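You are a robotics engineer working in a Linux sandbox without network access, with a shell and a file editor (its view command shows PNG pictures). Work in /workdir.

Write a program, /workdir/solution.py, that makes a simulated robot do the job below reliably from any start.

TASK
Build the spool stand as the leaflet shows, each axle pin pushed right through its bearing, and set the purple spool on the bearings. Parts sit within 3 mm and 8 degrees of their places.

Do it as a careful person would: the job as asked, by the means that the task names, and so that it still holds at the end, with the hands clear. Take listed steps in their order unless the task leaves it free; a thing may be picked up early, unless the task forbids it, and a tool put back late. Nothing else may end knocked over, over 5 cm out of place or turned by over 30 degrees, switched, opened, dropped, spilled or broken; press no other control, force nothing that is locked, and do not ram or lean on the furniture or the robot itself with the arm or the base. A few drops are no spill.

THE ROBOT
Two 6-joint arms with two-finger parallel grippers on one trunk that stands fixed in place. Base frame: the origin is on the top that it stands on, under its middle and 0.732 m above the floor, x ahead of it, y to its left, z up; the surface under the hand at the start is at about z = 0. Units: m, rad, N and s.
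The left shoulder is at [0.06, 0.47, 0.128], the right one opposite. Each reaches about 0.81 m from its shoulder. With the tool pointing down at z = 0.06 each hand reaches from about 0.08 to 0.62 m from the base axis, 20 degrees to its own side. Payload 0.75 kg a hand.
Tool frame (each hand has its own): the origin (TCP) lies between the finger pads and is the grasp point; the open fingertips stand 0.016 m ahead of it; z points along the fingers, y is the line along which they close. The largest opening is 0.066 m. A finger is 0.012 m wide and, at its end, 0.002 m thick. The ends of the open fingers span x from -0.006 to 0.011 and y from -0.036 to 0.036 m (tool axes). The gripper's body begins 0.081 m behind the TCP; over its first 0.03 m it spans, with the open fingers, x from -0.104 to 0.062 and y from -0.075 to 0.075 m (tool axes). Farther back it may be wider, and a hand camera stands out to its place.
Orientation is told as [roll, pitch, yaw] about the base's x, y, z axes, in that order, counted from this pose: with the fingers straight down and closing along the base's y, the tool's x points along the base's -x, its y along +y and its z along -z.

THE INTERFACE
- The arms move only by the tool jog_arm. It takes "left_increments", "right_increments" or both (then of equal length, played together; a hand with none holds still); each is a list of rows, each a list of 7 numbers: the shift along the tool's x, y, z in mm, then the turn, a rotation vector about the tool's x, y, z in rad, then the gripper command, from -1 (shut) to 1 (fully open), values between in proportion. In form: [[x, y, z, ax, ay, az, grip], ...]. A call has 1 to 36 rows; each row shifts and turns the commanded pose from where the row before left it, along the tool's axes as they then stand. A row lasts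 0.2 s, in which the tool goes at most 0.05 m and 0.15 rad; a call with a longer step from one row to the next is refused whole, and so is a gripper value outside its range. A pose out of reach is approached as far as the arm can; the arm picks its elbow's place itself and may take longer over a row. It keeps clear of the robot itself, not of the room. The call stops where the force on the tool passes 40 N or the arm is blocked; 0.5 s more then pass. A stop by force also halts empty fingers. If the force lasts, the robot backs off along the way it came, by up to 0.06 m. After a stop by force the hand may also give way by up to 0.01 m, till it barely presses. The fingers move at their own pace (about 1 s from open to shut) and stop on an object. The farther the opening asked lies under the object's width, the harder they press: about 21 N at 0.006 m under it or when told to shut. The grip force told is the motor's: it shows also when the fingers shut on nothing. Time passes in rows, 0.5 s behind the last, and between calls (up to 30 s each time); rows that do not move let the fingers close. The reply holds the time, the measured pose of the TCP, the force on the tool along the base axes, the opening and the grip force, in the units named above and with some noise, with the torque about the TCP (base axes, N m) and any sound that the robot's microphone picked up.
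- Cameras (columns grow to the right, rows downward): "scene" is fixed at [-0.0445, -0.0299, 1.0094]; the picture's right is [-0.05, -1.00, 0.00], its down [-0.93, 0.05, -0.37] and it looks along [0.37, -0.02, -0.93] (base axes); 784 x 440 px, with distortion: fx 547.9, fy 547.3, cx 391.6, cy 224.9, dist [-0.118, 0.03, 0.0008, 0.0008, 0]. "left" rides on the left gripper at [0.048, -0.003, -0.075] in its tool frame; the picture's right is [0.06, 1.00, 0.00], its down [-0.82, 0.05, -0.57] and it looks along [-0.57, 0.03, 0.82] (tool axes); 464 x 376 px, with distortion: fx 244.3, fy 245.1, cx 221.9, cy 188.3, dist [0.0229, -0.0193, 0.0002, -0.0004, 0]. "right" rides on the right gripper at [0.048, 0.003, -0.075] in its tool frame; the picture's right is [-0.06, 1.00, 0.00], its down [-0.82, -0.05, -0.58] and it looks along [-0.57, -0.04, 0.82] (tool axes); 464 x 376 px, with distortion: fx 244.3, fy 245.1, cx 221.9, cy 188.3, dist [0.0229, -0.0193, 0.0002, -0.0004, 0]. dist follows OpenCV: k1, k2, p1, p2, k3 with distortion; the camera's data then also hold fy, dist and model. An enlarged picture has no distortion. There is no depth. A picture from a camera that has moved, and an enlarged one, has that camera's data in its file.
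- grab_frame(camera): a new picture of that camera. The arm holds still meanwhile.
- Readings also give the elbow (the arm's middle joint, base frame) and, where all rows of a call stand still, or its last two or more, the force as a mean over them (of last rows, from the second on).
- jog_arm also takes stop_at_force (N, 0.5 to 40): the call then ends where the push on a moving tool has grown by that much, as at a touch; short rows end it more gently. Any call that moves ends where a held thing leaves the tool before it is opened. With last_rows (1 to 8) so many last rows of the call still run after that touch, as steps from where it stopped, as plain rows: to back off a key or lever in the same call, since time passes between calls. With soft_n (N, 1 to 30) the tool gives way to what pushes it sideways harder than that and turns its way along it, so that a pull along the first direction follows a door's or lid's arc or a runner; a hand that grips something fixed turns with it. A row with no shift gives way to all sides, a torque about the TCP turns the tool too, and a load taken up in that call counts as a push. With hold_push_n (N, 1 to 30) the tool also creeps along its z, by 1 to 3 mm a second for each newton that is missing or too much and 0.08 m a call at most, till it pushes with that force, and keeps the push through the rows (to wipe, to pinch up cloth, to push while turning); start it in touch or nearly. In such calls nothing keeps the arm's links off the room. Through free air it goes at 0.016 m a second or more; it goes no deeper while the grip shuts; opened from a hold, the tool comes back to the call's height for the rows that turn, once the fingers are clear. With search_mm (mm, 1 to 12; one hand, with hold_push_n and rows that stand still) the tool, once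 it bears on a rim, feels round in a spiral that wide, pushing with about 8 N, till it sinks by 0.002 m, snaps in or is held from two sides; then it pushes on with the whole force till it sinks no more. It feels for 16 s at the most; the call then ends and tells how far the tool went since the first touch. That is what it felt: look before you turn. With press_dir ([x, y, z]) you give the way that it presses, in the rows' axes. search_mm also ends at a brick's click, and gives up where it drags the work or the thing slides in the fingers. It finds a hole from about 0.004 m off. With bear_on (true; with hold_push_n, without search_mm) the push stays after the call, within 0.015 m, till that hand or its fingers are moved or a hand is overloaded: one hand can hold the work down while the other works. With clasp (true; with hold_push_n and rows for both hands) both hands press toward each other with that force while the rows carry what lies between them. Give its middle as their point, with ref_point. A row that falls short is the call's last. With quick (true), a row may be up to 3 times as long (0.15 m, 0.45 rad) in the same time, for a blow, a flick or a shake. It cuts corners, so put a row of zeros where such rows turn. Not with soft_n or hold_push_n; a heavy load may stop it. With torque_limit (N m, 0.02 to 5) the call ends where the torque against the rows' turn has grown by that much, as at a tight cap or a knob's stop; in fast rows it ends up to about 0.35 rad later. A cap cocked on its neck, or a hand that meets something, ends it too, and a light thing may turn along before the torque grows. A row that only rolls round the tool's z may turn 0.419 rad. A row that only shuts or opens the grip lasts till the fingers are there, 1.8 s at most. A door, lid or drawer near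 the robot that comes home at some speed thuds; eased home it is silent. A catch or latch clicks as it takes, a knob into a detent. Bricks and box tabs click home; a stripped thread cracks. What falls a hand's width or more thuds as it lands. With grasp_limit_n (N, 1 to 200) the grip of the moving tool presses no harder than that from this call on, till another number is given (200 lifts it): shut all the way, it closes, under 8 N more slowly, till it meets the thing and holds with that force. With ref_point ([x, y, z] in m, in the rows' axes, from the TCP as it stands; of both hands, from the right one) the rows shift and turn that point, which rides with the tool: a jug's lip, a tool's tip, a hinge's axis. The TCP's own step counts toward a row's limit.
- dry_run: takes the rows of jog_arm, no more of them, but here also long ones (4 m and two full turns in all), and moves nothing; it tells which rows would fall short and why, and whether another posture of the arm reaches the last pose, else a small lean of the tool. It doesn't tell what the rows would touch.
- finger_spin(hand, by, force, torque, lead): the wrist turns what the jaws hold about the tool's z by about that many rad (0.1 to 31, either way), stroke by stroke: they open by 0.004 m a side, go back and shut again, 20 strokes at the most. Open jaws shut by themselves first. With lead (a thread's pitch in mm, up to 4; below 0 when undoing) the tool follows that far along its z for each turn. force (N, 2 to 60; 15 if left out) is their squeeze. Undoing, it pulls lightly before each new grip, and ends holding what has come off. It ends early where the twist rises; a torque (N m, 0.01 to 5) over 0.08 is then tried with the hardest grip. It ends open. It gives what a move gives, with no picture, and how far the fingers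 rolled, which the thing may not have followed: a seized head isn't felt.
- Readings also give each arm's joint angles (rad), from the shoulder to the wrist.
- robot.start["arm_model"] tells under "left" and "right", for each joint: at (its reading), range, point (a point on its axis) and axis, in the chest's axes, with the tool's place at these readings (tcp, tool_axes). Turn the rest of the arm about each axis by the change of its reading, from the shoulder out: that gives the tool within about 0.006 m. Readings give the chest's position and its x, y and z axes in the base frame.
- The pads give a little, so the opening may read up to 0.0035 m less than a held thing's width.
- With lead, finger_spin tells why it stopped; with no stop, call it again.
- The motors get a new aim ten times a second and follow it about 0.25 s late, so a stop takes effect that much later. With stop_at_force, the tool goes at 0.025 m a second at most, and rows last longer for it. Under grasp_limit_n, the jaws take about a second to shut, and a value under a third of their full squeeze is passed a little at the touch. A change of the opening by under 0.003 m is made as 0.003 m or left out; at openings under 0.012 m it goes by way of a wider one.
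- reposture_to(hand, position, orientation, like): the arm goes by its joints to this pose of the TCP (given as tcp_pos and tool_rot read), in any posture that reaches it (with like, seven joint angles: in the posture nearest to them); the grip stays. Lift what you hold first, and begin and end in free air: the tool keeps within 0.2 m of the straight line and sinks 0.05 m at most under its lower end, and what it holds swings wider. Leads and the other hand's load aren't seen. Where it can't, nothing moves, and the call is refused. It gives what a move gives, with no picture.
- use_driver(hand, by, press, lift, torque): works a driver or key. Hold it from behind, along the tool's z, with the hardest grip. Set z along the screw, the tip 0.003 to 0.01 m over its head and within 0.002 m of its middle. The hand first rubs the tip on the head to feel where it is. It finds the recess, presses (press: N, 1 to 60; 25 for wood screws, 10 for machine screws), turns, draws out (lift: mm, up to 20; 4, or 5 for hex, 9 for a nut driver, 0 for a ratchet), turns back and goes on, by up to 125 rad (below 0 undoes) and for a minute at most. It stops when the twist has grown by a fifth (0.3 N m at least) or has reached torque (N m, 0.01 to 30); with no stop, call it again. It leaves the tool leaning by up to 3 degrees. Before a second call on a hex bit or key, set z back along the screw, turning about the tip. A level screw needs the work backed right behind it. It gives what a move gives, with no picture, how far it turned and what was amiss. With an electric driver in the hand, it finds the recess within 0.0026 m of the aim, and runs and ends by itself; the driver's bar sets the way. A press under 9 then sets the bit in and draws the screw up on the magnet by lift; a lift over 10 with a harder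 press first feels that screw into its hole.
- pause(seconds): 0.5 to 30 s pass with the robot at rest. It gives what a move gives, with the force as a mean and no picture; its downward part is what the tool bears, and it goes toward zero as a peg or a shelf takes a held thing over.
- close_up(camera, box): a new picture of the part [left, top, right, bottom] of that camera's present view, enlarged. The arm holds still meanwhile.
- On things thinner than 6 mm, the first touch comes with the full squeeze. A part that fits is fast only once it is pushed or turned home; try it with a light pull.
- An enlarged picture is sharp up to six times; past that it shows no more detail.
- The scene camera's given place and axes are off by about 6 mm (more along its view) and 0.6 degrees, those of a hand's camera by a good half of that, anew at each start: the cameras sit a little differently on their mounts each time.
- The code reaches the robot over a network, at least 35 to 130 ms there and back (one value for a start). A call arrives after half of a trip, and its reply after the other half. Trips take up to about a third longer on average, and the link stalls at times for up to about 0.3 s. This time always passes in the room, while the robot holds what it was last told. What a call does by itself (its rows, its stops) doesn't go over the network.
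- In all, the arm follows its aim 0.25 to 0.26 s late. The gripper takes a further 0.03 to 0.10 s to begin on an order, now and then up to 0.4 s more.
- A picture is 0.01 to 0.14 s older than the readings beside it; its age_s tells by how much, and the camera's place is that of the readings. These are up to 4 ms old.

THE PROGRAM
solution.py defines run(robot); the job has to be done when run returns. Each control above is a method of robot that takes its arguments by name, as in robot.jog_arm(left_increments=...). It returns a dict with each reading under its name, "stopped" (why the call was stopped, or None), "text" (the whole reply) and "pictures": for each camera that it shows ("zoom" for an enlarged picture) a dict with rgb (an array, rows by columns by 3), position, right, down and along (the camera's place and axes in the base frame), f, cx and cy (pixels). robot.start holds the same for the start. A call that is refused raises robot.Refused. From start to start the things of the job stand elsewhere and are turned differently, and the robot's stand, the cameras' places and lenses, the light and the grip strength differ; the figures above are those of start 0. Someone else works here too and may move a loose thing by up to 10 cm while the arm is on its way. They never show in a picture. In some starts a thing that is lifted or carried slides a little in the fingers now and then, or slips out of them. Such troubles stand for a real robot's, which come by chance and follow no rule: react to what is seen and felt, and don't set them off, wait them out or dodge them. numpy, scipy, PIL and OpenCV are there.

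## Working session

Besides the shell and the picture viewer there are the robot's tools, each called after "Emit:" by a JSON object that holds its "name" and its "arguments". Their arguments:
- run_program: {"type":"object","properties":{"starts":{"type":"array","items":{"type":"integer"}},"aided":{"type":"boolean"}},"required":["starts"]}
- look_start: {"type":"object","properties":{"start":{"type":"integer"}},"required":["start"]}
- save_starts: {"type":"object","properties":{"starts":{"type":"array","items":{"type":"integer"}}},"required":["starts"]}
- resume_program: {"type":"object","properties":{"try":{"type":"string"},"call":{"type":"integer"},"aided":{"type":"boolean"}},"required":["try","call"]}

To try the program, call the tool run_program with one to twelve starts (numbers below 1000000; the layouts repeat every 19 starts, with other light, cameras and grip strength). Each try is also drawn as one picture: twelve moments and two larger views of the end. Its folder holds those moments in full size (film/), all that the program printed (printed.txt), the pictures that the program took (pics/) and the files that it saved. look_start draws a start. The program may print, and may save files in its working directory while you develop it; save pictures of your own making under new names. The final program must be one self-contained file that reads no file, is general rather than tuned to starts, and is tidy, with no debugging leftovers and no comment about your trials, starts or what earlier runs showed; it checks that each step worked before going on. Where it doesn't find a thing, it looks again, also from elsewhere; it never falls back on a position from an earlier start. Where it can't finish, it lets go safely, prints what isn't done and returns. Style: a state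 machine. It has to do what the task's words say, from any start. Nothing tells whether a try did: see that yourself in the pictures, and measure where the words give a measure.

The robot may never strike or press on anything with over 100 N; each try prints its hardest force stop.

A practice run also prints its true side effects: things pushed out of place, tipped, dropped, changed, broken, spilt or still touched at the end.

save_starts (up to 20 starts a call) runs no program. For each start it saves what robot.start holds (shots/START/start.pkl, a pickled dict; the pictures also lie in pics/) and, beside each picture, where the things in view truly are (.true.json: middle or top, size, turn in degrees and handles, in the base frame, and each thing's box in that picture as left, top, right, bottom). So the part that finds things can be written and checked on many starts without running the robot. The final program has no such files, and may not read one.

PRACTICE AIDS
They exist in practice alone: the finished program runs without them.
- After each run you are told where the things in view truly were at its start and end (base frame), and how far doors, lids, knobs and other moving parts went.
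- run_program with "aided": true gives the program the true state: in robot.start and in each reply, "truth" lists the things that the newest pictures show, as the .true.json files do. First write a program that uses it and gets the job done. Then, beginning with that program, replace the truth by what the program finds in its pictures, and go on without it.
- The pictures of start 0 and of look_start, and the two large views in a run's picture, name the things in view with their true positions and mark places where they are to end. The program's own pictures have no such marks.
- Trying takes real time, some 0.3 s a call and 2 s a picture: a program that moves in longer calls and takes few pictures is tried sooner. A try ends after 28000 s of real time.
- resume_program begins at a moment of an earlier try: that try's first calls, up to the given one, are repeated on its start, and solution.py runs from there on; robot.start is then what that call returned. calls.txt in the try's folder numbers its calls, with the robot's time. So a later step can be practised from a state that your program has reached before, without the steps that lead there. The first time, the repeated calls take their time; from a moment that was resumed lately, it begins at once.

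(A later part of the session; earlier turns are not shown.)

```bash
cd /workdir; sed -n 431,877p dev/src/f_job.py
```

```text
            self.wanted, self.goal, self.pocket = BEARING, self.seat_bearing, empty[0]
        else:
            self.wanted, self.goal, self.pocket = PIN, self.hold_stand, unpinned[0]
            if self.pocket.has_pin:
                return self.check_pin
        return self.assign if room.things(self.wanted) else self.search

    def assign(self):
        """Decides which hand takes which thing of the wanted kind, and how."""
        room = self.room
        things = sorted(room.things(self.wanted), key=lambda thing: (thing.failures, norm(thing.at - room.stand.at)))
        if self.wanted is PIN:
            fitting = self.fitting(self.pocket)
            if fitting is None:
                raise Trouble("no hand can get at the pin's hole")
            self.fitter, self.pin_grip, self.hold = fitting
            for thing in things:
                if not thing.upended and self.ease(self.fitter, thing.place @ self.pin_grip, [thing], 32) > EASES[-1]:
                    self.hand, self.thing = self.fitter, thing
                    return self.locate
            self.goal = self.relay
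        for thing in things:
            for hand in self.nearest_first(thing.at)[::(-1) ** thing.failures]:
                if self.pick(hand, grips(thing), [thing], thing.handling[1]) is not None:
                    self.hand, self.thing = hand, thing
                    return self.locate
        room.loose = []
        raise Trouble("no hand can get at the next part")

    def fitting(self, pocket, ignored=None):
        """The hand that pushes in a pocket's pin, its grip, and the other hand's hold on the stand; or None."""
        stand, hole = self.room.stand, self.room.stand.place @ pocket.hole
        hand, holder = self.nearest_first(apply(hole, [0, -100, 0]))
        for least, grip in itertools.product(EASES, PIN_GRIPS):
            poses = [hole @ back @ grip for back in (shift(), PIN_HOVER, shift(z=30) @ PIN_HOVER, shift(z=30))]
            if all(self.ease(hand, pose, [stand, ignored], 26) >= least for pose in poses):
                taken = cKDTree(np.vstack([apply(pose, hand_points(26)) for pose in poses]))
                for hold in holds(pocket):
                    pose = stand.place @ hold
                    apart = min(taken.query(apply(shift(z=z) @ pose, hand_points(30)))[0].min() for z in (0, 45))
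                    free = all(pin.distance(apply(pose, hand_points(1))) > 3 for pin in self.room.fitted())
                    if apart > 24 and free and self.ease(holder, pose, [stand, ignored], 0) >= least:
                        return hand, grip, hold
        return None

    def locate(self):
        """Takes a close look at the chosen thing."""
        hand, thing, room = self.hand, self.thing, self.room
        shape, small = thing.shape, thing.shape is not SPOOL
        for aside in (0, 135, 60):
            look = self.look_from(hand, close_sights(thing, aside))
            if look and small:
                look = look.closer(hand.camera, thing.at, 24)
            places = look.spot(shape, room.level, 0.4, PERCHES) if look else []
            for place in sorted(filter(lambda place: not room.is_fitted(Thing(shape, place)), places),
                                key=lambda place: norm(place[:3, 3] - thing.at))[:1]:
                fit = (look.find(shape, place, [8, 8, 8, 0.3, 0.3, 0.3], [3, 3, 2, 2, 1.5, 1, 0.7]) if small else
                       look.find(shape, place, resting(place, 6, 6, 0.03, 0.15), SPOOL_REACHES))
                if fit.support > 0.55:
                    strayed, tilt = thing.strays(fit.place, 15, 25), abs(fit.place[2, 1])
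                    thing.place = levelled(unrolled(fit.place)) if tilt < 0.1 else unrolled(fit.place) if tilt < 0.95 else fit.place
                    thing.confirmed = True
                    return self.choose if strayed else self.grasp
        room.mistaken += [] if thing.confirmed else [thing]
        self.forget(thing)
        return self.choose

    def forget(self, thing):
        if thing is self.room.spool:
            self.room.spool = None
        else:
            self.room.loose, self.lost = [other for other in self.room.loose if other is not thing], thing

    def grasp(self):
        """Takes the chosen thing and lifts it."""
        hand, thing = self.hand, self.thing
        width, opening, height = thing.handling
        poses = [thing.place @ self.pin_grip] if self.goal == self.hold_stand else grips(thing)
        grip = self.pick(hand, poses, [thing], opening)
        if grip is None:
            return self.choose
        turned = norm(gap(hand.tip(), grip)[3:]) > rad(35)
        self.travel(hand, shift(z=height) @ grip, opening)
        if turned and (thing.shape is PIN or thing.upended):
            fit = hand.look().closer(hand.camera, thing.at, 20).find(thing.shape, thing.place, [4, 4, 4, 0.05, 0.05, 0.05], [3, 2, 1.5, 1, 0.7], 10)
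            if fit.support > 0.6:
                grip, thing.place = (shift(*fit.place[:3, 3] - thing.at) @ pose for pose in (grip, thing.place))
                hand.go(shift(z=height) @ grip)
        self.taken_at = grip
        hand.go(grip, step=8)
        if not hand.settle(grip, [2, 1.5, 2] if thing.shape is SPOOL else [1, 1, 0.9]) and gap(hand.tip(), grip)[2] < -4:
            raise Trouble("the fingers did not get down to the part")
        hand.grip(0)
        if not -2.5 < hand.width - width < 1.5:
            self.forget(thing)
            raise Trouble(f"the fingers closed to {hand.width:.1f} mm, not to the part's {width:.0f} mm")
        x, _, z = (inv(hand.tip()) @ grip)[:3, 3]
        hand.take(thing, shift(x, 0, z) @ inv(grip) @ thing.place)
        self.room.loose = [other for other in self.room.loose if other is not thing]
        hand.go(shift(z=22) @ grip, step=8, free=False)
        return self.goal

    def let_go(self, hand, opening, rise):
        hand.take(None, None)
        hand.grip(opening)
        hand.go(shift(z=rise) @ hand.tip(), step=12)

    def put_down(self, hand, pose):
        """Sets the held thing down, with the fingertips at that pose."""
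        thing, held = hand.thing, hand.held
        self.travel(hand, shift(z=16) @ pose)
        hand.settle(shift(z=16) @ pose, [1.5, 1, 2])
        hand.go(shift(z=-1) @ pose, step=4, free=False)
        thing.place = pose @ held if abs((pose @ held)[2, 1]) > 0.9 else unrolled(pose @ held)
        self.room.loose += [] if thing.shape is SPOOL else [thing]
        self.let_go(hand, thing.handling[1], thing.handling[2] + 3)

    def park_spool(self):
        """Sets the held spool out of the hands' way: between the chocks, which it may have hidden, or else on the bare board."""
        hand, room = self.hand, self.room
        if room.cradle is None:
            room.cradle = self.find_cradle(hand)
        self.see_held_spool(hand, hand.look())
        places = [room.cradle]
        if room.cradle is None:
            points = [point for point in self.free_places(34) if self.nearest_first(point)[0] is hand]
            points.sort(key=lambda point: abs(apply(inv(room.board), point)[0]) - norm(point - room.stand.at))
            places = map(self.spool_place, points[:10])
        pose = self.need(hand, (pose for place in places for pose in settings(place, hand.held)), width=SPOOL_WIDTH)
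        self.put_down(hand, pose)
        room.cradle = room.spool.place
        return self.choose

    def see_held(self, hand, look, sigmas, reaches, hidden_by=()):
        """Measures how the held thing sits in the fingers; tells whether it could."""
        fit = look.find(hand.thing.shape, hand.tip() @ hand.held, sigmas, reaches, hidden_by=hidden_by)
        if fit.support > 0.6:
            hand.held = inv(hand.tip()) @ fit.place
        return fit.support > 0.6

    def see_held_spool(self, hand, look):
        self.see_held(hand, look, [6, 0.7, 6, 0.02, 0.01, 0.02], SPOOL_REACHES)

    def seating(self, hand, held, width):
        """The fingertip pose, in the stand's frame, from which a bearing that is held so drops into the pocket; or None."""
        stand = self.room.stand
        pose = self.pick(hand, (stand.place @ over_walls(pose, width) for pose in settings(self.pocket.seat, held)), [stand], width + 12)
        return None if pose is None else inv(stand.place) @ pose

    def seat_bearing(self):
        """Lowers the held bearing into its pocket and lets it drop."""
        hand, pocket, room = self.hand, self.pocket, self.room
        if hand.thing.upended:
            look = hand.look()
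            hand.enlarge(look, BEARING, hand.tip() @ hand.held, 6)
            self.see_held(hand, look, [2, 2, 2, 0.1, 0.1, 0.1], [3, 2, 1, 1])
        stand, release = room.stand.place, self.seating(hand, hand.held, hand.width)
        if release is None:
            hand.thing.failures += 1
            return self.relay
        hover = shift(z=RAIL_TOP + BEARING_RADIUS + 2 - (release @ hand.held)[2, 3]) @ release
        self.travel(hand, stand @ shift(z=5) @ hover)
        for aside in BEARING_TRIES:
            seen = self.see_stand(hand, hand.look(), hand.load_solids()) @ shift(y=aside)
            if Thing(STAND, stand).strays(seen, 12, 8):
                return self.seat_bearing
            hand.go(seen @ hover)
            hand.settle(seen @ hover, [1.2, 0.5, 1], apply(inv(release), (release @ hand.held)[:3, 3] - [0, 0, 10]), seen[:3, :3])
            hand.go(seen @ release, step=4, free=False)
            if gap(hand.tip(), seen @ release)[2] > -3.5:
                pocket.doubtful, self.lost = True, Thing(BEARING, seen @ pocket.seat)
                self.let_go(hand, hand.width + 13, 25)
                return self.check_bearing
            hand.go(seen @ shift(z=3) @ hover, step=6, free=False)
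        raise Trouble("the bearing does not go into the slot")

    def check_bearing(self):
        """Looks whether a pocket holds a bearing."""
        hand, pocket = self.hand, self.pocket
        seat = self.room.stand.place @ pocket.seat
        if norm((inv(hand.tip()) @ seat)[:3, 3] - [0, 0, 35]) > 10 or hand.tip()[2, 2] > -0.85:
            facings = np.degrees(heading(seat)) + np.array([0, 180, 30, -30, 150, -150])
            self.travel(hand, self.need(hand, sights(seat[:3, 3], facings, LEANS[:7], (38, 60, 100))), OPEN)
        look = hand.look()
        stand = self.see_stand(hand, look)
        hand.enlarge(look, BEARING, stand @ pocket.seat, 14)
        pocket.has_bearing, pocket.doubtful = shows_seated_bearing(look, stand, pocket.seat), False
        if pocket.has_bearing:
            self.lost = None
        return self.choose

    def relay(self):
        """Lays the held thing on the bare board, where and how it can be taken well for fitting."""
        hand, shape = self.hand, self.hand.thing.shape
        self.goal = self.relay
        for least, point, pose in itertools.product(EASES, self.free_places(26)[:30], layings(shape, hand.held)):
            pose = shift(*point) @ pose
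            if self.ease(hand, pose, width=36) >= least and (
                    shape is BEARING or self.ease(self.fitter, unrolled(pose @ hand.held) @ self.pin_grip, width=32) >= least):
                self.put_down(hand, pose)
                return self.choose
        raise Trouble("no free place to lay the part down")

    def see_pin_and_stand(self, hand):
        """Measures the held pin and the stand in one look; returns the pose of the pin's hole."""
        look = hand.look()
        hand.enlarge(look, PIN, hand.tip() @ hand.held, 8)
        if not self.see_held(hand, look, [1, 3, 2, 0.08, 0.03, 0.02], [3, 2, 1, 1], STAND.placed(self.room.stand.place)[1:]):
            raise Trouble("the pin is not in the fingers as it was taken")
        return self.see_stand(hand, look, hand.load_solids()) @ self.pocket.hole

    def hold_stand(self):
        """The free hand presses the stand onto the board, so that the pin cannot push it along."""
        hand, holder, room = self.hand, self.other(self.hand), self.room
        stand = room.stand.place
        waits = [stand @ self.pocket.hole @ shift(0, -back, up) @ PIN_HOVER @ inv(hand.held) for back, up in ((15, 15), (0, 10))]
        self.travel(hand, self.need(hand, waits, [room.stand], 24))
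        self.station(hand)
        self.travel(holder, self.need(holder, [shift(z=45) @ stand @ self.hold], width=30), 30)
        seen = self.see_stand(holder, holder.look())
        if Thing(STAND, stand).strays(seen, 12, 8):
            self.dismiss_helper()
            return self.put_back
        holder.go(shift(z=25) @ seen @ self.hold, opening=1)
        holder.settle(shift(z=25) @ seen @ self.hold, [2, 1, 2], axes=seen[:3, :3])
        holder.go(shift(z=0.5) @ seen @ self.hold, step=5, free=False)
        self.station(holder)
        if gap(holder.tip(), seen @ self.hold)[2] > -6:
            holder.bear_down(28)
        if abs(gap(holder.tip(), seen @ self.hold)[2]) > 3.5:
            raise Trouble("the fingertips do not stand on the stand's plate")
        return self.insert_pin

    def dismiss_helper(self):
        helper, self.helper, self.room.helper = self.helper, None, None
        if helper and not helper.thing:
            if helper.load:
                helper.bear_down(0)
            helper.go(shift(z=45) @ helper.tip(), step=8)
            self.rest(helper)

    def line_up(self, hole, depth, aside):
        """Brings the held pin's tip to a depth in its hole, that far off the axis; returns the hole and the tip's place in it."""
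        hand, tip = self.hand, [0, SHAFT_LENGTH, 0]
        aim = hole @ shift(aside[0], depth - SHAFT_LENGTH, aside[1]) @ inv(hand.held)
        hand.go(aim, step=6 if depth < 0 else 1.5, free=depth < 0)
        hand.settle(aim, [0.6, 1.2, 0.6], apply(hand.held, tip), hole[:3, :3], 6 if depth < 0 else 2)
        hole = self.see_pin_and_stand(hand)
        return hole, apply(inv(hole) @ hand.tip() @ hand.held, tip)

    def insert_pin(self):
        """Lines the held pin up with its hole and pushes it in."""
        hand, pocket, room = self.hand, self.pocket, self.room
        self.travel(hand, self.need(hand, [room.stand.place @ pocket.hole @ PIN_HOVER @ inv(hand.held)], [room.stand], 24))
        seen = self.see_pin_and_stand(hand)
        for aside in PIN_TRIES:
            for slack in (0.7, 0.9, 1.1):
                seen, tip = self.line_up(seen, -2.5, aside)
                if norm(tip[::2] - aside) < slack:
                    break
            seen, tip = self.line_up(seen, 3.5, aside)
            if tip[1] > 2:
                break
        else:
            self.line_up(seen, -4, (0, 0))
            raise Trouble("the pin does not find its hole")
        pin, held = hand.thing, hand.held
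        push = hand.line(hand.q, seen @ shift(y=3) @ inv(held), 2)
        if push is None:
            raise Trouble("the hole is out of reach")
        hand.take(None, None)
        pocket.has_pin = True
        hand.follow(push, free=False)
        seen = self.see_stand(hand, hand.look(), PIN.placed(hand.tip() @ held)) @ pocket.hole
        if (inv(seen) @ hand.tip() @ held)[1, 3] < -8:
            hand.go(hand.tip() @ held @ shift(y=-PIN_START) @ inv(held), step=3, free=False)
            hand.take(pin, held)
            pocket.has_pin = False
            raise Trouble("the pin does not go in")
        hand.follow([hand.q], free=False)
        self.let_go(hand, 26, 22)
        self.dismiss_helper()
        return self.check_pin

    def check_pin(self):
        """Measures the gap between the pin's head and the wall."""
        pocket, room = self.pocket, self.room
        hole = room.stand.place @ pocket.hole
        options = ((hand, self.pick(hand, pinches(hole, 2), [room.stand], 46)) for hand in self.nearest_first(hole[:3, 3]))
        hand, pinch = next((option for option in options if option[1] is not None), (self.hand, None))
        if pinch is None:
            raise Trouble("no hand can get at the pin")
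        self.hand = hand
        self.travel(hand, shift(z=24) @ pinch, 46)
        look = hand.look()
        hole = self.see_stand(hand, look) @ pocket.hole
        hand.enlarge(look, PIN, hole @ shift(y=-4), 10)
        fit = max((look.find(PIN_HEAD, hole @ turn(y=rad(roll)), [1, 8, 1, 0.03, 0.2, 0.03], [3, 2, 1, 1], 18)
                   for roll in (0, -15, 15)), key=lambda fit: fit.count)
        off = to_twist(inv(hole) @ fit.place)
        pocket.has_pin = fit.support > 0.6 and norm(off[:3:2]) < 3.5
        pocket.pin_gap = -off[1]
        if not pocket.has_pin:
            self.lost = Thing(PIN, hole)
            raise Trouble("the pin is not in its hole")
        pocket.touches += 1
        if pocket.pin_gap > 1.2:
            if pocket.touches > 6:
                raise Trouble("the pin does not go home")
            return self.press_pin
        pocket.pin_home = True
        return self.choose

    def press_pin(self):
        """Pinches the pin home between its head and the rail, so that the stand is not pushed along."""
        hand, pocket, room = self.hand, self.pocket, self.room
        hole, opening = room.stand.place @ pocket.hole, min(2 * RAIL_HALF + HEAD_LENGTH + pocket.pin_gap + 10, OPEN)
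        pinch = self.need(hand, pinches(hole, pocket.pin_gap), [room.stand], opening)
        hand.go(shift(z=14) @ pinch, step=8, opening=opening)
        hand.go(pinch, step=5)
        hand.settle(pinch, [1.2, 1.5, 0.8], axes=hole[:3, :3])
        hand.grip(0)
        self.let_go(hand, 44, 22)
        return self.check_pin

    def watch_stand(self):
        """The spool hides the stand from the hand that carries it, so the other hand comes to watch from the side."""
        hand, watcher, room = self.hand, self.other(self.hand), self.room
        self.see_held_spool(hand, hand.look())
        seat = room.stand.place @ shift(z=SPOOL_Z)
        release = self.need(hand, settings(seat, hand.held), width=SPOOL_WIDTH)
        taken = cKDTree(np.vstack([apply(shift(z=z) @ release, hand_points(OPEN)) for z in (0, 55)] + SPOOL.placed(seat)))
        facings = np.degrees(heading(seat)) + np.array([45, -45, 135, -135, 30, -30, 150, -150, 60, -60, 120, -120])
        poses = [pose for pose in sights(seat[:3, 3] - [0, 0, 40], facings, (-25, -35, -15, -5), (130, 160, 190), 40)
                 if (pose[:3, 3] - seat[:3, 3]) @ (watcher.shoulder - hand.shoulder) > 0
                 and SPOOL.shows_winding((inv(shift(z=30) @ seat) @ pose @ inv(watcher.tip_in_camera))[:3, 3])
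                 and taken.query(apply(pose, hand_points(OPEN)))[0].min() > 40]
        self.spool_goal = inv(room.stand.place) @ release @ hand.held
        self.station(hand)
        self.travel(watcher, self.need(watcher, poses), OPEN)
        self.station(watcher)
        expected = Thing(STAND, room.stand.place)
        if expected.strays(self.see_stand(watcher, watcher.look()), 20, 10):
            self.dismiss_helper()
            return self.watch_stand
        return self.set_spool

    def spool_offset(self, spool):
        """The spool's place, as the watching hand sees it, and how far the foot of its flanges is from where it belongs."""
        watcher, look = self.helper, self.helper.look()
        fingers_there = [apply(self.hand.tip(), solid) for solid in hand_solids(self.hand.width)]
        watcher.enlarge(look, STAND, self.room.stand.place, 10)
        watcher.enlarge(look, SPOOL, spool, 10)
        fit = look.find(SPOOL, spool, [6, 6, 6, 0.03, 0.001, 0.03], SPOOL_REACHES, 15, fingers_there)
        if fit.support < 0.55:
            raise Trouble("the spool is not to be seen over the stand")
        stand = self.see_stand(watcher, look, SPOOL.placed(fit.place) + fingers_there)
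        spool = look.camera @ fit.pose
        return spool, apply(unrolled(inv(stand) @ spool), [0, 0, -SPOOL_RADIUS]) - [0, 0, SPOOL_Z - SPOOL_RADIUS]

    def set_spool(self):
        """Lowers the held spool onto the bearings, guided by the watching hand."""
        hand, room = self.hand, self.room

        def aim(height):
            return room.stand.place @ shift(z=height) @ self.spool_goal @ inv(hand.held)

        self.travel(hand, aim(30))
        for _ in range(8):
            spool, (x, y, z) = self.spool_offset(hand.tip() @ hand.held)
            hand.held = inv(hand.tip()) @ spool
            if np.all(np.abs([x, y, z]) < SPOOL_SLACK):
                room.spool.place = spool
                self.let_go(hand, OPEN, 55)
                return self.check_spool
            if abs(x) < 2.5 and abs(y) < 1.5 and z < 18:
                hand.go(aim(-1.5), step=6, free=False)
            else:
                hand.go(aim(13), step=12)
                foot = apply(inv(aim(0)), apply(room.stand.place, [0, 0, SPOOL_Z - SPOOL_RADIUS]))
                hand.settle(aim(13), [1.5, 0.8, 2], foot, room.stand.place[:3, :3])
        raise Trouble("the spool does not get down to the bearings")

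    def check_spool(self):
        self.room.spool.place, offset = self.spool_offset(self.room.spool.place)
        self.spool_seated = np.all(np.abs(offset) < SPOOL_SLACK)
        if not self.spool_seated:
            raise Trouble("the spool does not sit on the bearings")
        self.dismiss_helper()
        return self.choose

    def recover(self):
        """After a trouble: up and away, then another try with what is still held, or a fresh look at everything."""
        hand = self.hand
        if self.thing:
            self.thing.failures += 1
        if hand is None:
            return self.survey
        for each in self.hands:
            each.synced = False
        hand.grip(hand.opening)
        if hand.thing and hand.width < 3:
            self.lose(hand)
        if not hand.thing and hand.opening == 0:
            hand.grip(min(hand.width + 14, OPEN))
        if hand.tip()[2, 3] < TALLEST + 20:
            hand.go(shift(z=25) @ hand.tip(), step=10, free=False)
        self.dismiss_helper()
        if not hand.thing:
            return self.survey
        self.watch(self.scene_look())
        return self.goal if hand.thing.failures % 2 else self.put_back

    def lose(self, hand):
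        """Notes that the fingers are empty; a bearing may have dropped into a pocket."""
        thing = hand.thing
        thing.place = hand.tip() @ hand.held
        for pocket in self.room.pockets:
            near = norm((self.room.stand.place @ pocket.seat)[:3, 3] - thing.at) < 70
            pocket.doubtful |= thing.shape is BEARING and near and not pocket.has_bearing
        self.forget(thing)
        hand.take(None, None)

    def put_back(self):
        """Sets the held thing down where it was taken."""
        self.put_down(self.hand, self.taken_at)
        return self.survey

    def finish(self):
        """Puts back what is still held, takes the hands away and tells what is not done."""
        for hand in self.hands:
            try:
                if hand.thing:
                    self.put_back()
                self.rest(hand)
            except (Trouble, self.refusal) as trouble:
                print(f"The {hand.name} hand stays where it is: {trouble}")
        pockets = self.room.pockets
        missing = [f"{count} {name}" for name, count in (("bearing(s)", sum(not pocket.has_bearing for pocket in pockets)),
                                                         ("pin(s)", sum(not pocket.pin_home for pocket in pockets)),
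                                                         ("spool", int(not self.spool_seated))) if count]
        print("Not done: " + ", ".join(missing) + " not in place." if missing else "The stand is built and the spool is on it.")


def run(robot):
    job = Job(robot)
    job.run(job.survey)
```

```bash
cd /workdir; cat dev/src/a_geom.py dev/src/e_room.py dev/src/b_wshapes.py
```

```text
"""Builds the spool stand: four bearings, four axle pins, then the spool on top.

Lengths are in mm and angles in rad. A pose is a 4 x 4 matrix; "a_in_b" takes points of frame a to frame b.
"""
import itertools

import cv2
import numpy as np
from scipy.spatial import cKDTree
from scipy.spatial.transform import Rotation

inv = np.linalg.inv
norm = np.linalg.norm
rad = np.radians


# ---------------------------------------------------------------- geometry

def unit(v):
    return v / (norm(v, axis=-1, keepdims=True) + 1e-12)


def shift(x=0.0, y=0.0, z=0.0):
    pose = np.eye(4)
    pose[:3, 3] = x, y, z
    return pose


def turn(x=0.0, y=0.0, z=0.0):
    pose = np.eye(4)
    pose[:3, :3] = cv2.Rodrigues(np.array([x, y, z], float))[0]
    return pose


def from_twist(twist):
    """The pose that shifts by the first three numbers and turns by the last three."""
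    return shift(*twist[:3]) @ turn(*twist[3:])


def to_twist(pose):
    return np.r_[pose[:3, 3], Rotation.from_matrix(pose[:3, :3]).as_rotvec()]


def pose_of(axes, origin):
    pose = shift(*origin)
    pose[:3, :3] = Rotation.from_matrix(np.transpose(axes)).as_matrix()
    return pose


def apply(pose, points):
    return np.asarray(points, float) @ pose[:3, :3].T + pose[:3, 3]


def gap(pose, target):
    """Shift and turn from a pose to a target, along the world's axes."""
    return np.r_[target[:3, 3] - pose[:3, 3], Rotation.from_matrix(target[:3, :3] @ pose[:3, :3].T).as_rotvec()]


def heading(pose):
    return np.arctan2(pose[1, 0], pose[0, 0])


def wrap(angle, period=2 * np.pi):
    return (angle + period / 2) % period - period / 2


def box(low, high):
    return np.array(list(itertools.product(*zip(low, high))), float)


def ring(radius, y, count=48, phase=0.0):
    """Points of a circle round the y axis."""
    angles = phase + np.arange(count) * 2 * np.pi / count
    return np.c_[radius * np.cos(angles), np.full(count, y), radius * np.sin(angles)]


def cylinder(radius, low, high):
    return np.vstack([ring(radius, low), ring(radius, high)])


def box_distance(points, low, high):
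    """How far points lie outside a box; negative inside it."""
    beyond = np.maximum(np.subtract(low, points), np.subtract(points, high))
    return norm(np.maximum(beyond, 0), axis=-1) + np.minimum(beyond.max(-1), 0)


def raised(pose, height):
    """The pose lifted to a height, unless it is higher already."""
    return shift(z=max(0, height - pose[2, 3])) @ pose


def levelled(pose):
    """The pose without its tilt."""
    return shift(*pose[:3, 3]) @ turn(z=heading(pose))


def unrolled(pose):
    """The pose turned about its y axis till its x axis is level."""
    x = unit(np.cross(pose[:3, 1], [0, 0, 1]))
    return pose_of([x, pose[:3, 1], np.cross(x, pose[:3, 1])], pose[:3, 3])


DOWN = turn(y=np.pi)


def posture(facing, lean=0):
    """A hand over its fingertips: its camera faces that way (degrees), and its body leans by that much the same way."""
    return turn(z=rad(facing)) @ turn(y=rad(lean)) @ DOWN



# ---------------------------------------------------------------- what is known of the room

FIXTURE_TOP = BOARD_Z + 8
PARTS_TOP = BOARD_Z + 30
TALLEST = BOARD_Z + 2 * SPOOL_RADIUS
WALL_BESIDE_BOARD = 265.0


class Thing:
    """A thing and where it was last seen."""

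    def __init__(self, shape, place):
        self.shape, self.place, self.glimpsed = shape, place, place
        self.failures, self.confirmed = 0, False

    @property
    def at(self):
        return self.place[:3, 3]

    @property
    def middle(self):
        """The middle of its thickest part."""
        return apply(self.place, self.shape.solids[0].mean(0))

    @property
    def upended(self):
        """Whether its axis points up."""
        return abs(self.place[2, 1]) > 0.55

    @property
    def handling(self):
        """How wide it is between the fingers, how far they open for it, and from how high they come down."""
        if self.shape is BEARING:
            return (2 * BEARING_RADIUS, 36, 20) if self.upended else (BEARING_WIDTH, 24, 22)
        return (HEAD_WIDTH, 32, 22) if self.shape is PIN else (SPOOL_WIDTH, OPEN, 49)

    def distance(self, points):
        return self.shape.distance(apply(inv(self.place), points)).min()

    def coincides(self, other):
        return other.shape is self.shape and norm((other.middle - self.middle)[:2]) < 14

    def strays(self, place, distance, angle):
        """Whether another place differs from its own by more than that."""
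        along = self.place[:3, 1] @ place[:3, 1]
        return norm(place[:3, 3] - self.at) > distance or (along if self.shape is PIN else abs(along)) < np.cos(rad(angle))


class Pocket:
    """One of the four places for a bearing and its pin; the poses are in the stand's frame."""

    def __init__(self, x, side):
        self.seat = shift(x, side * RAIL_Y, AXLE_Z)
        self.hole = shift(x, side * WALL_Y, AXLE_Z) @ turn(z=np.pi * (side > 0))
        self.has_bearing = self.doubtful = self.has_pin = self.pin_home = False
        self.pin_gap, self.touches = 0.0, 0


class Room:
    """The board, the things on it and what the hands have to keep clear of."""

    def __init__(self, shoulders):
        self.columns = [([5, 0], 70, 55, 32)] + [(shoulder[:2], 190, 85, 45) for shoulder in shoulders]
        self.board = self.stand = self.spool = self.cradle = self.helper = None
        self.loose, self.mistaken = [], []
        self.pockets = [Pocket(x, side) for side in (-1, 1) for x in (AXLE_X, -AXLE_X)]

    def level(self, point):
        """The height of the ground at a point; None where no part is looked for, as on the leaflet."""
        x, y, _ = apply(inv(self.board), point)
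        if not (-BOARD_X - 150 < x < BOARD_X + 30 and abs(y) < BOARD_Y + 150):
            return None
        return BOARD_Z if abs(x) < BOARD_X and abs(y) < BOARD_Y else 0.0

    def fitted(self):
        """The heads of the pins that are in the stand."""
        return [Thing(PIN, self.stand.place @ pocket.hole) for pocket in self.pockets if pocket.has_pin]

    def things(self, shape=None):
        return [thing for thing in [self.stand, self.spool] + self.loose if thing and shape in (None, thing.shape)]

    def from_wall(self, points):
        """How near points come to the wall that stands to the right of the board."""
        return np.inf if self.board is None else apply(inv(self.board), points)[:, 1].min() + BOARD_Y + WALL_BESIDE_BOARD

    def clearance(self, points, skip=(), berth=0):
        """How near points come to the robot's post and shoulders, the wall, the leaflet, a helping hand, or a thing and its berth."""
        gaps = [(norm(points[:, :2] - centre, axis=1) - np.where(points[:, 2] < step, foot, shaft)).min()
                for centre, step, foot, shaft in self.columns] + [self.from_wall(points)]
        if self.board is not None:
            x, _, z = apply(inv(self.board), points).T
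            gaps.append((BOARD_X + 25 + 0.36 * z - x).min())
        if self.helper is not None:
            gaps.append(self.helper.query(points)[0].min() - 10)
        if not self.spool:
            gaps.append(points[:, 2].min() - TALLEST)
        others = self.things() + (self.fitted() if self.stand not in skip else [])
        return min(gaps + [thing.distance(points) - berth for thing in others if thing not in skip])

    def is_fitted(self, thing):
        return any(thing.coincides(pin) for pin in self.fitted())

    def note(self, shape, place):
        """Keeps a pin or bearing that was seen, unless it is known already or has proved a mistake before."""
        thing = Thing(shape, place)
        if not any(thing.coincides(other) for other in self.loose + self.fitted() + self.mistaken):
            self.loose.append(thing)

# ---------------------------------------------------------------- the things

BOARD_Z = 9.0
FINGERTIP = shift(2.5, 0, 16)

RAIL_Y, RAIL_HALF, SLOT_HALF, RAIL_END, RAIL_TOP = 23.5, 7.97, 3.8, 55.0, 25.7
PLATE_X, PLATE_Y, PLATE_TOP = 62.0, 48.0, 4.19
AXLE_X, AXLE_Z, AXLE_PLAY = 36.0, 17.9, 0.9
WALL_Y = RAIL_Y + RAIL_HALF


def finger(width, side, length=70.0):
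    """One finger's wedge, in the frame between the fingertips."""
    return np.array([[x, side * (width / 2 + y), -back] for back in (0, length)
                     for x in (5.04 + 0.188 * back, -5.04 - 0.36 * back) for y in (0.097 * back, 1.68 + 0.444 * back)])


def fingers(width):
    return Shape("dark", [finger(width, 1), finger(width, -1)],
                 usable=lambda p: p[:, 2] > np.where(p[:, 0] > 0, -30, -44))


def hand_solids(width):
    """What of a hand its own camera sees: the fingers and their carriers."""
    return [finger(width, side) for side in (1, -1)] + [
        box([-30, side * (width / 2 + 7), -80], [20, side * (width / 2 + 90), -55]) for side in (1, -1)]


def hand_points(width):
    """Points all over a hand: fingers, rail, camera, side block, motor and wrist."""
    wedges = [finger(width, side, length)[4:] for side in (1, -1) for length in (0, 6, 12, 19, 27, 37, 50, 70)]
    blocks = [([-20, -76, -110], [20, 76, -86]), ([20, -8, -104], [58, 8, -85]), ([-120, -21, -150], [-70, 21, -106]),
              ([-70, -18, -145], [10, 18, -110]), ([-40, -40, -235], [36, 40, -145])]
    return np.vstack(wedges + [list(itertools.product(*(np.linspace(a, b, int((b - a) / 22) + 2) for a, b in zip(*block))))
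                               for block in blocks])


class Stand(Shape):
    """The teal base: origin under its middle, x along the rails."""

    def __init__(self):
        round_edge = [(1.5 - 1.5 * np.cos(a), z + 1.5 * np.sin(a * way))
                      for z, way in ((1.5, -1), (PLATE_TOP - 1.5, 1)) for a in np.linspace(0, np.pi / 2, 4)]
        solids = [np.array([[sx * (PLATE_X - inset), sy * (PLATE_Y - inset), z]
                            for inset, z in round_edge for sx in (-1, 1) for sy in (-1, 1)])]
        self.lines, self.blocks = [], []
        for rail in (-RAIL_Y, RAIL_Y):
            solids.append(box([-RAIL_END, rail - SLOT_HALF, 2], [RAIL_END, rail + SLOT_HALF, 18.9]))
            for side in (-1, 1):
                out, brim, slot = (rail + side * y for y in (RAIL_HALF, SLOT_HALF + 1.5, SLOT_HALF))
                profile = [(out, PLATE_TOP), (out, RAIL_TOP), (brim, RAIL_TOP), (slot, RAIL_TOP - 1.5)]
                solids.append(np.array([[x, y, z] for x in (-RAIL_END, RAIL_END) for y, z in profile + [(slot, 2)]]))
                self.blocks.append((min(out, slot), max(out, slot)))
                self.lines += [((-RAIL_END, y, z), (RAIL_END, y, z), 40) for y, z in profile]
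                self.lines += [((x, out, PLATE_TOP), (x, out, RAIL_TOP), 8) for x in (-RAIL_END, RAIL_END)]
                self.lines += [((x, out, RAIL_TOP), (x, brim, RAIL_TOP), 2) for x in (-RAIL_END, RAIL_END)]
            self.lines += [((x, rail - RAIL_HALF, PLATE_TOP), (x, rail + RAIL_HALF, PLATE_TOP), 6) for x in (-RAIL_END, RAIL_END)]
        super().__init__("teal", solids, [turn(z=rad(a)) for a in range(-90, 90, 15)])

    def distance(self, points):
        points = np.c_[np.abs(points[:, :2]), points[:, 2]]
        plate = box_distance(points, [-PLATE_X, -PLATE_Y, -9], [PLATE_X, PLATE_Y, 1])
        rail = box_distance(points, [-RAIL_END, RAIL_Y - RAIL_HALF, 0], [RAIL_END, WALL_Y, RAIL_TOP])
        bearing = norm(points - [AXLE_X, RAIL_Y, RAIL_TOP - 2], axis=1) - 5
        return np.minimum(plate, np.minimum(rail, bearing))

    def behind_wall(self, points, eye):
        hidden, way = np.zeros(len(points), bool), eye - points
        for low, high in self.blocks:
            ends = (np.array([[-RAIL_END + 0.2, low + 0.2, 0], [RAIL_END - 0.2, high - 0.2, RAIL_TOP - 0.8]])[:, None] - points) / way
            hidden |= np.maximum(ends.min(0).max(1), 0) < ends.max(0).min(1)
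        return hidden

    def edges(self, view, pose):
        eye = inv(pose)[:3, 3] + 1e-6
        points = [np.linspace(a, b, 2 * count + 1)[1::2] for a, b, count in self.lines]
        tangents = [np.tile(np.subtract(b, a), (count, 1)) for a, b, count in self.lines]
        for side, x in itertools.product((-1, 1), (-AXLE_X, AXLE_X)):
            if side * eye[1] > WALL_Y + 10:
                points.append(ring(5.13, side * WALL_Y, 20) + [x, 0, AXLE_Z])
                tangents.append(ring(1, 0, 20, np.pi / 2))
        points, tangents = np.vstack(points), unit(np.vstack(tangents))
        pixels = view.project(apply(pose, points))
        way = unit(view.project(apply(pose, points + 0.1 * tangents)) - pixels)
        keep = ~self.behind_wall(points, eye) & view.at(view.mask(self.placed(pose), -2), pixels)
        inner = points[keep], np.c_[way[:, 1], -way[:, 0]][keep], np.zeros(keep.sum(), bool)
        return tuple(np.concatenate(pair) for pair in zip(self.outline(view, pose), inner))


STAND = Stand()

# A pin's origin is where its shaft leaves the head, and the shaft runs along +y.
HEAD_LENGTH, HEAD_WIDTH, SHAFT_LENGTH = 14.25, 15.15, 16.75
HEAD = np.vstack([ring((HEAD_WIDTH / 2 - 0.93 * (1 - np.cos(a))) / np.cos(np.pi / 8), y + way * 0.93 * np.sin(a), 8, np.pi / 8)
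                  for y, way in ((0.93 - HEAD_LENGTH, -1), (-0.93, 1)) for a in np.linspace(0, np.pi / 2, 4)])
SHAFT = np.vstack([ring(3.97, -1), ring(3.97, SHAFT_LENGTH - 1.95), ring(2.6, SHAFT_LENGTH)])
PIN = Shape("yellow", [HEAD, SHAFT], [shift(z=HEAD_WIDTH / 2) @ turn(z=rad(a)) for a in range(0, 360, 15)]
            + [shift(z=HEAD_LENGTH) @ turn(z=rad(a)) @ turn(x=np.pi / 2) for a in (0, 22)])


class PinHead(Shape):
    """The head of a pin that is in its hole; the edges of its top flat tell how it is turned."""

    def __init__(self):
        super().__init__("yellow", [HEAD], usable=lambda p: (p[:, 1] < -1) | (np.abs(p[:, 0]) > 4.5))

    def edges(self, view, pose):
        corners = ring(HEAD_WIDTH / 2 / np.cos(np.pi / 8), 0, 8, np.pi / 8)
        corners = corners[corners @ unit(inv(pose)[:3, 3] * [1, 0, 1]) > 5]
        points = np.array([corner - [0, y, 0] for corner in corners for y in np.linspace(2, HEAD_LENGTH - 2, 15)])
        way = unit(view.project(apply(pose, points + [0, 0.1, 0])) - view.project(apply(pose, points)))
        inner = points, np.c_[way[:, 1], -way[:, 0]], np.zeros(len(points), bool)
        return tuple(np.concatenate(pair) for pair in zip(self.outline(view, pose), inner))


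PIN_HEAD = PinHead()

# The origin of a bearing and of the spool is its middle, and its axis is y.
BEARING_RADIUS, BEARING_WIDTH = 11.0, 7.0
SPOOL_RADIUS, SPOOL_WIDTH, FLANGE, WINDING_RADIUS, HUB_RADIUS = 70.0, 50.0, 3.0, 58.0, 21.0
SPOOL_Z = AXLE_Z - AXLE_PLAY + np.sqrt((SPOOL_RADIUS + BEARING_RADIUS) ** 2 - AXLE_X ** 2)


class Bearing(Shape):
    """Known by the red seal on the face that is turned to the camera."""

    def __init__(self, racked=False):
        upright = [shift(z=BEARING_RADIUS) @ turn(z=rad(a)) for a in range(-90, 90, 15)]
        flat = [] if racked else [shift(z=BEARING_WIDTH / 2) @ turn(x=np.pi / 2)]
        super().__init__("red", [cylinder(BEARING_RADIUS, -BEARING_WIDTH / 2, BEARING_WIDTH / 2)], upright + flat)
        self.racked = racked
        self.guises += [] if racked else [Bearing(racked=True)]

    def parts(self, eye):
        face = np.copysign(BEARING_WIDTH / 2, eye[1])
        rack = box([-12, face, -12], [12, face, -5])
        return [ring(9.2, face)], [ring(5.95, face)] + [rack] * self.racked


class Spool(Shape):
    """Known by the purple winding, part of which the nearer flange hides."""

    one_coloured = False

    def __init__(self):
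        super().__init__("purple", [cylinder(SPOOL_RADIUS, -SPOOL_WIDTH / 2, SPOOL_WIDTH / 2)],
                         [shift(z=SPOOL_RADIUS) @ turn(z=rad(a)) for a in range(-90, 90, 10)])

    def parts(self, eye):
        inner, side = SPOOL_WIDTH / 2 - FLANGE, np.sign(eye[1])
        flange = cylinder(SPOOL_RADIUS, side * inner, side * SPOOL_WIDTH / 2)
        return [cylinder(WINDING_RADIUS, -inner, inner)], [flange] if abs(eye[1]) > inner else []

    @staticmethod
    def shows_winding(eye):
        """Whether an eye looks over the nearer flange steeply enough to see a good part of the purple."""
        return norm(eye[::2]) - SPOOL_RADIUS > 0.47 * (abs(eye[1]) - SPOOL_WIDTH / 2)

    def edges(self, view, pose):
        """The purple's outline, the outlines of the flanges as far as they stand over the rails, and the hub."""
        eye, found = inv(pose)[:3, 3], [self.outline(view, pose)]
        faces = np.copysign(SPOOL_WIDTH / 2, eye[1]) * np.array([1, -1])
        near, far = (cylinder(SPOOL_RADIUS, face - np.copysign(FLANGE, face), face) for face in faces)
        winding = cylinder(WINDING_RADIUS, *faces)
        hub = [(ring(HUB_RADIUS, faces[0]), [])] * bool(abs(eye[1]) > SPOOL_WIDTH)
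        for corners, covers in [(near, [winding]), (far, [near, winding])] + hub:
            own, pixels, out = rim_of(view, corners, pose)
            covered = view.at(view.mask([apply(pose, cover) for cover in covers], 4), pixels)
            keep = ~covered & (own[:, 2] > 8 - SPOOL_RADIUS)
            found.append((own[keep], out[keep], np.zeros(keep.sum(), bool)))
        return tuple(np.concatenate(parts) for parts in zip(*found))


BEARING, SPOOL = Bearing(), Spool()


BOARD_X, BOARD_Y = 145.0, 350.0
CHOCK_X, CHOCK_HALF, CHOCK_Y, CHOCK_TOP = 33.5, 4.5, 35.0, 6.0
RACK_X, RACK_Y = 20.0, 92.0


def find_oblong(light, points, half_x, half_y, rim, angles=(0,), favour=0):
    """The oblong that is lighter than its surroundings all round, in a top view at a 4 mm grid: its score, middle and angle.

    Its edges may lie about half a rim off, and favour adds to the score of each place.
    """
    light = np.nan_to_num(light - np.nanmedian(light)).astype(np.float32)
    contrast = np.clip((cv2.GaussianBlur(light, (0, 0), 0.7) - cv2.GaussianBlur(light, (0, 0), 0.3 * rim)) * 100 / rim, -1, 1)
    sheet, found = grid(*[np.hypot(half_x, half_y) + 2 * rim] * 2, 4), []
    for angle in angles:
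        rims = [inside(apply(turn(z=-angle), sheet), half_x + more, half_y + more) * 1.0 for more in (-rim, 0, rim)]
        found.append((*best_place(correlate(contrast, 2 * rims[1] - rims[0] - rims[2]) / 2 + favour, points), angle))
    return max(found, key=lambda item: item[0])


def find_board(look):
    """The light kit board on the darker table, most likely with the teal stand in its middle: its score, and the pose of its top."""
    points = grid(500, 700, 4) + [350, 0, BOARD_Z]
    teal = cv2.GaussianBlur(np.nan_to_num(look.top_view(points, colour="teal")), (0, 0), 15)
    score, middle, angle = find_oblong(look.top_view(points), points, BOARD_X, BOARD_Y, 20, rad(np.arange(-45, 46)), 0.5 * teal)
    return score, shift(*middle) @ turn(z=angle)


def darkness(light):
    """1 where a top view of the board shows something dark, 0 on the bare board, nan where it shows nothing."""
    return ramp(np.nanpercentile(light, 70) - light, 0.35, 0.65)


def find_chocks(dark, points):
    """The middle between the two dark chocks, from the darkness at a 2 mm grid of points along the board's axes."""
    sheet = grid(CHOCK_X + 14, CHOCK_Y + 10, 2)
    sheet[..., 0] = np.abs(sheet[..., 0]) - CHOCK_X
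    bars, around = inside(sheet, CHOCK_HALF, CHOCK_Y), inside(sheet, CHOCK_HALF + 8, CHOCK_Y + 8)
    return best_place(correlate(1.5 * dark - 0.5, bars) - 1.4 * correlate(dark, around & ~bars), points)


def shows_seated_bearing(look, stand, seat):
    """Whether there is steel where a seated bearing's top would be, and the teal stand all round it."""
    view, pose = look.views[-1], inv(look.camera) @ stand
    body = BEARING.solids[0]
    grow = int(1.5 * view.focal[0] / (pose @ seat)[2, 3]) + 1
    free = ~view.mask(look.blockers, grow)
    top = view.mask([apply(pose @ seat, body[body[:, 2] > 7])], -grow // 2) & free
    around = view.mask(STAND.placed(pose), -grow) & free & view.mask([apply(pose @ seat, body)], 6 * grow)
    around &= ~view.mask([apply(pose @ seat, body)], 2 * grow)
    teal = view.colour("teal")
    shares = teal[top].sum() / max(top.sum(), 1), teal[around].sum() / max(around.sum(), 1)
    look.shares = shares
    return top.any() and shares[0] < 0.4 and shares[1] > 0.85
```

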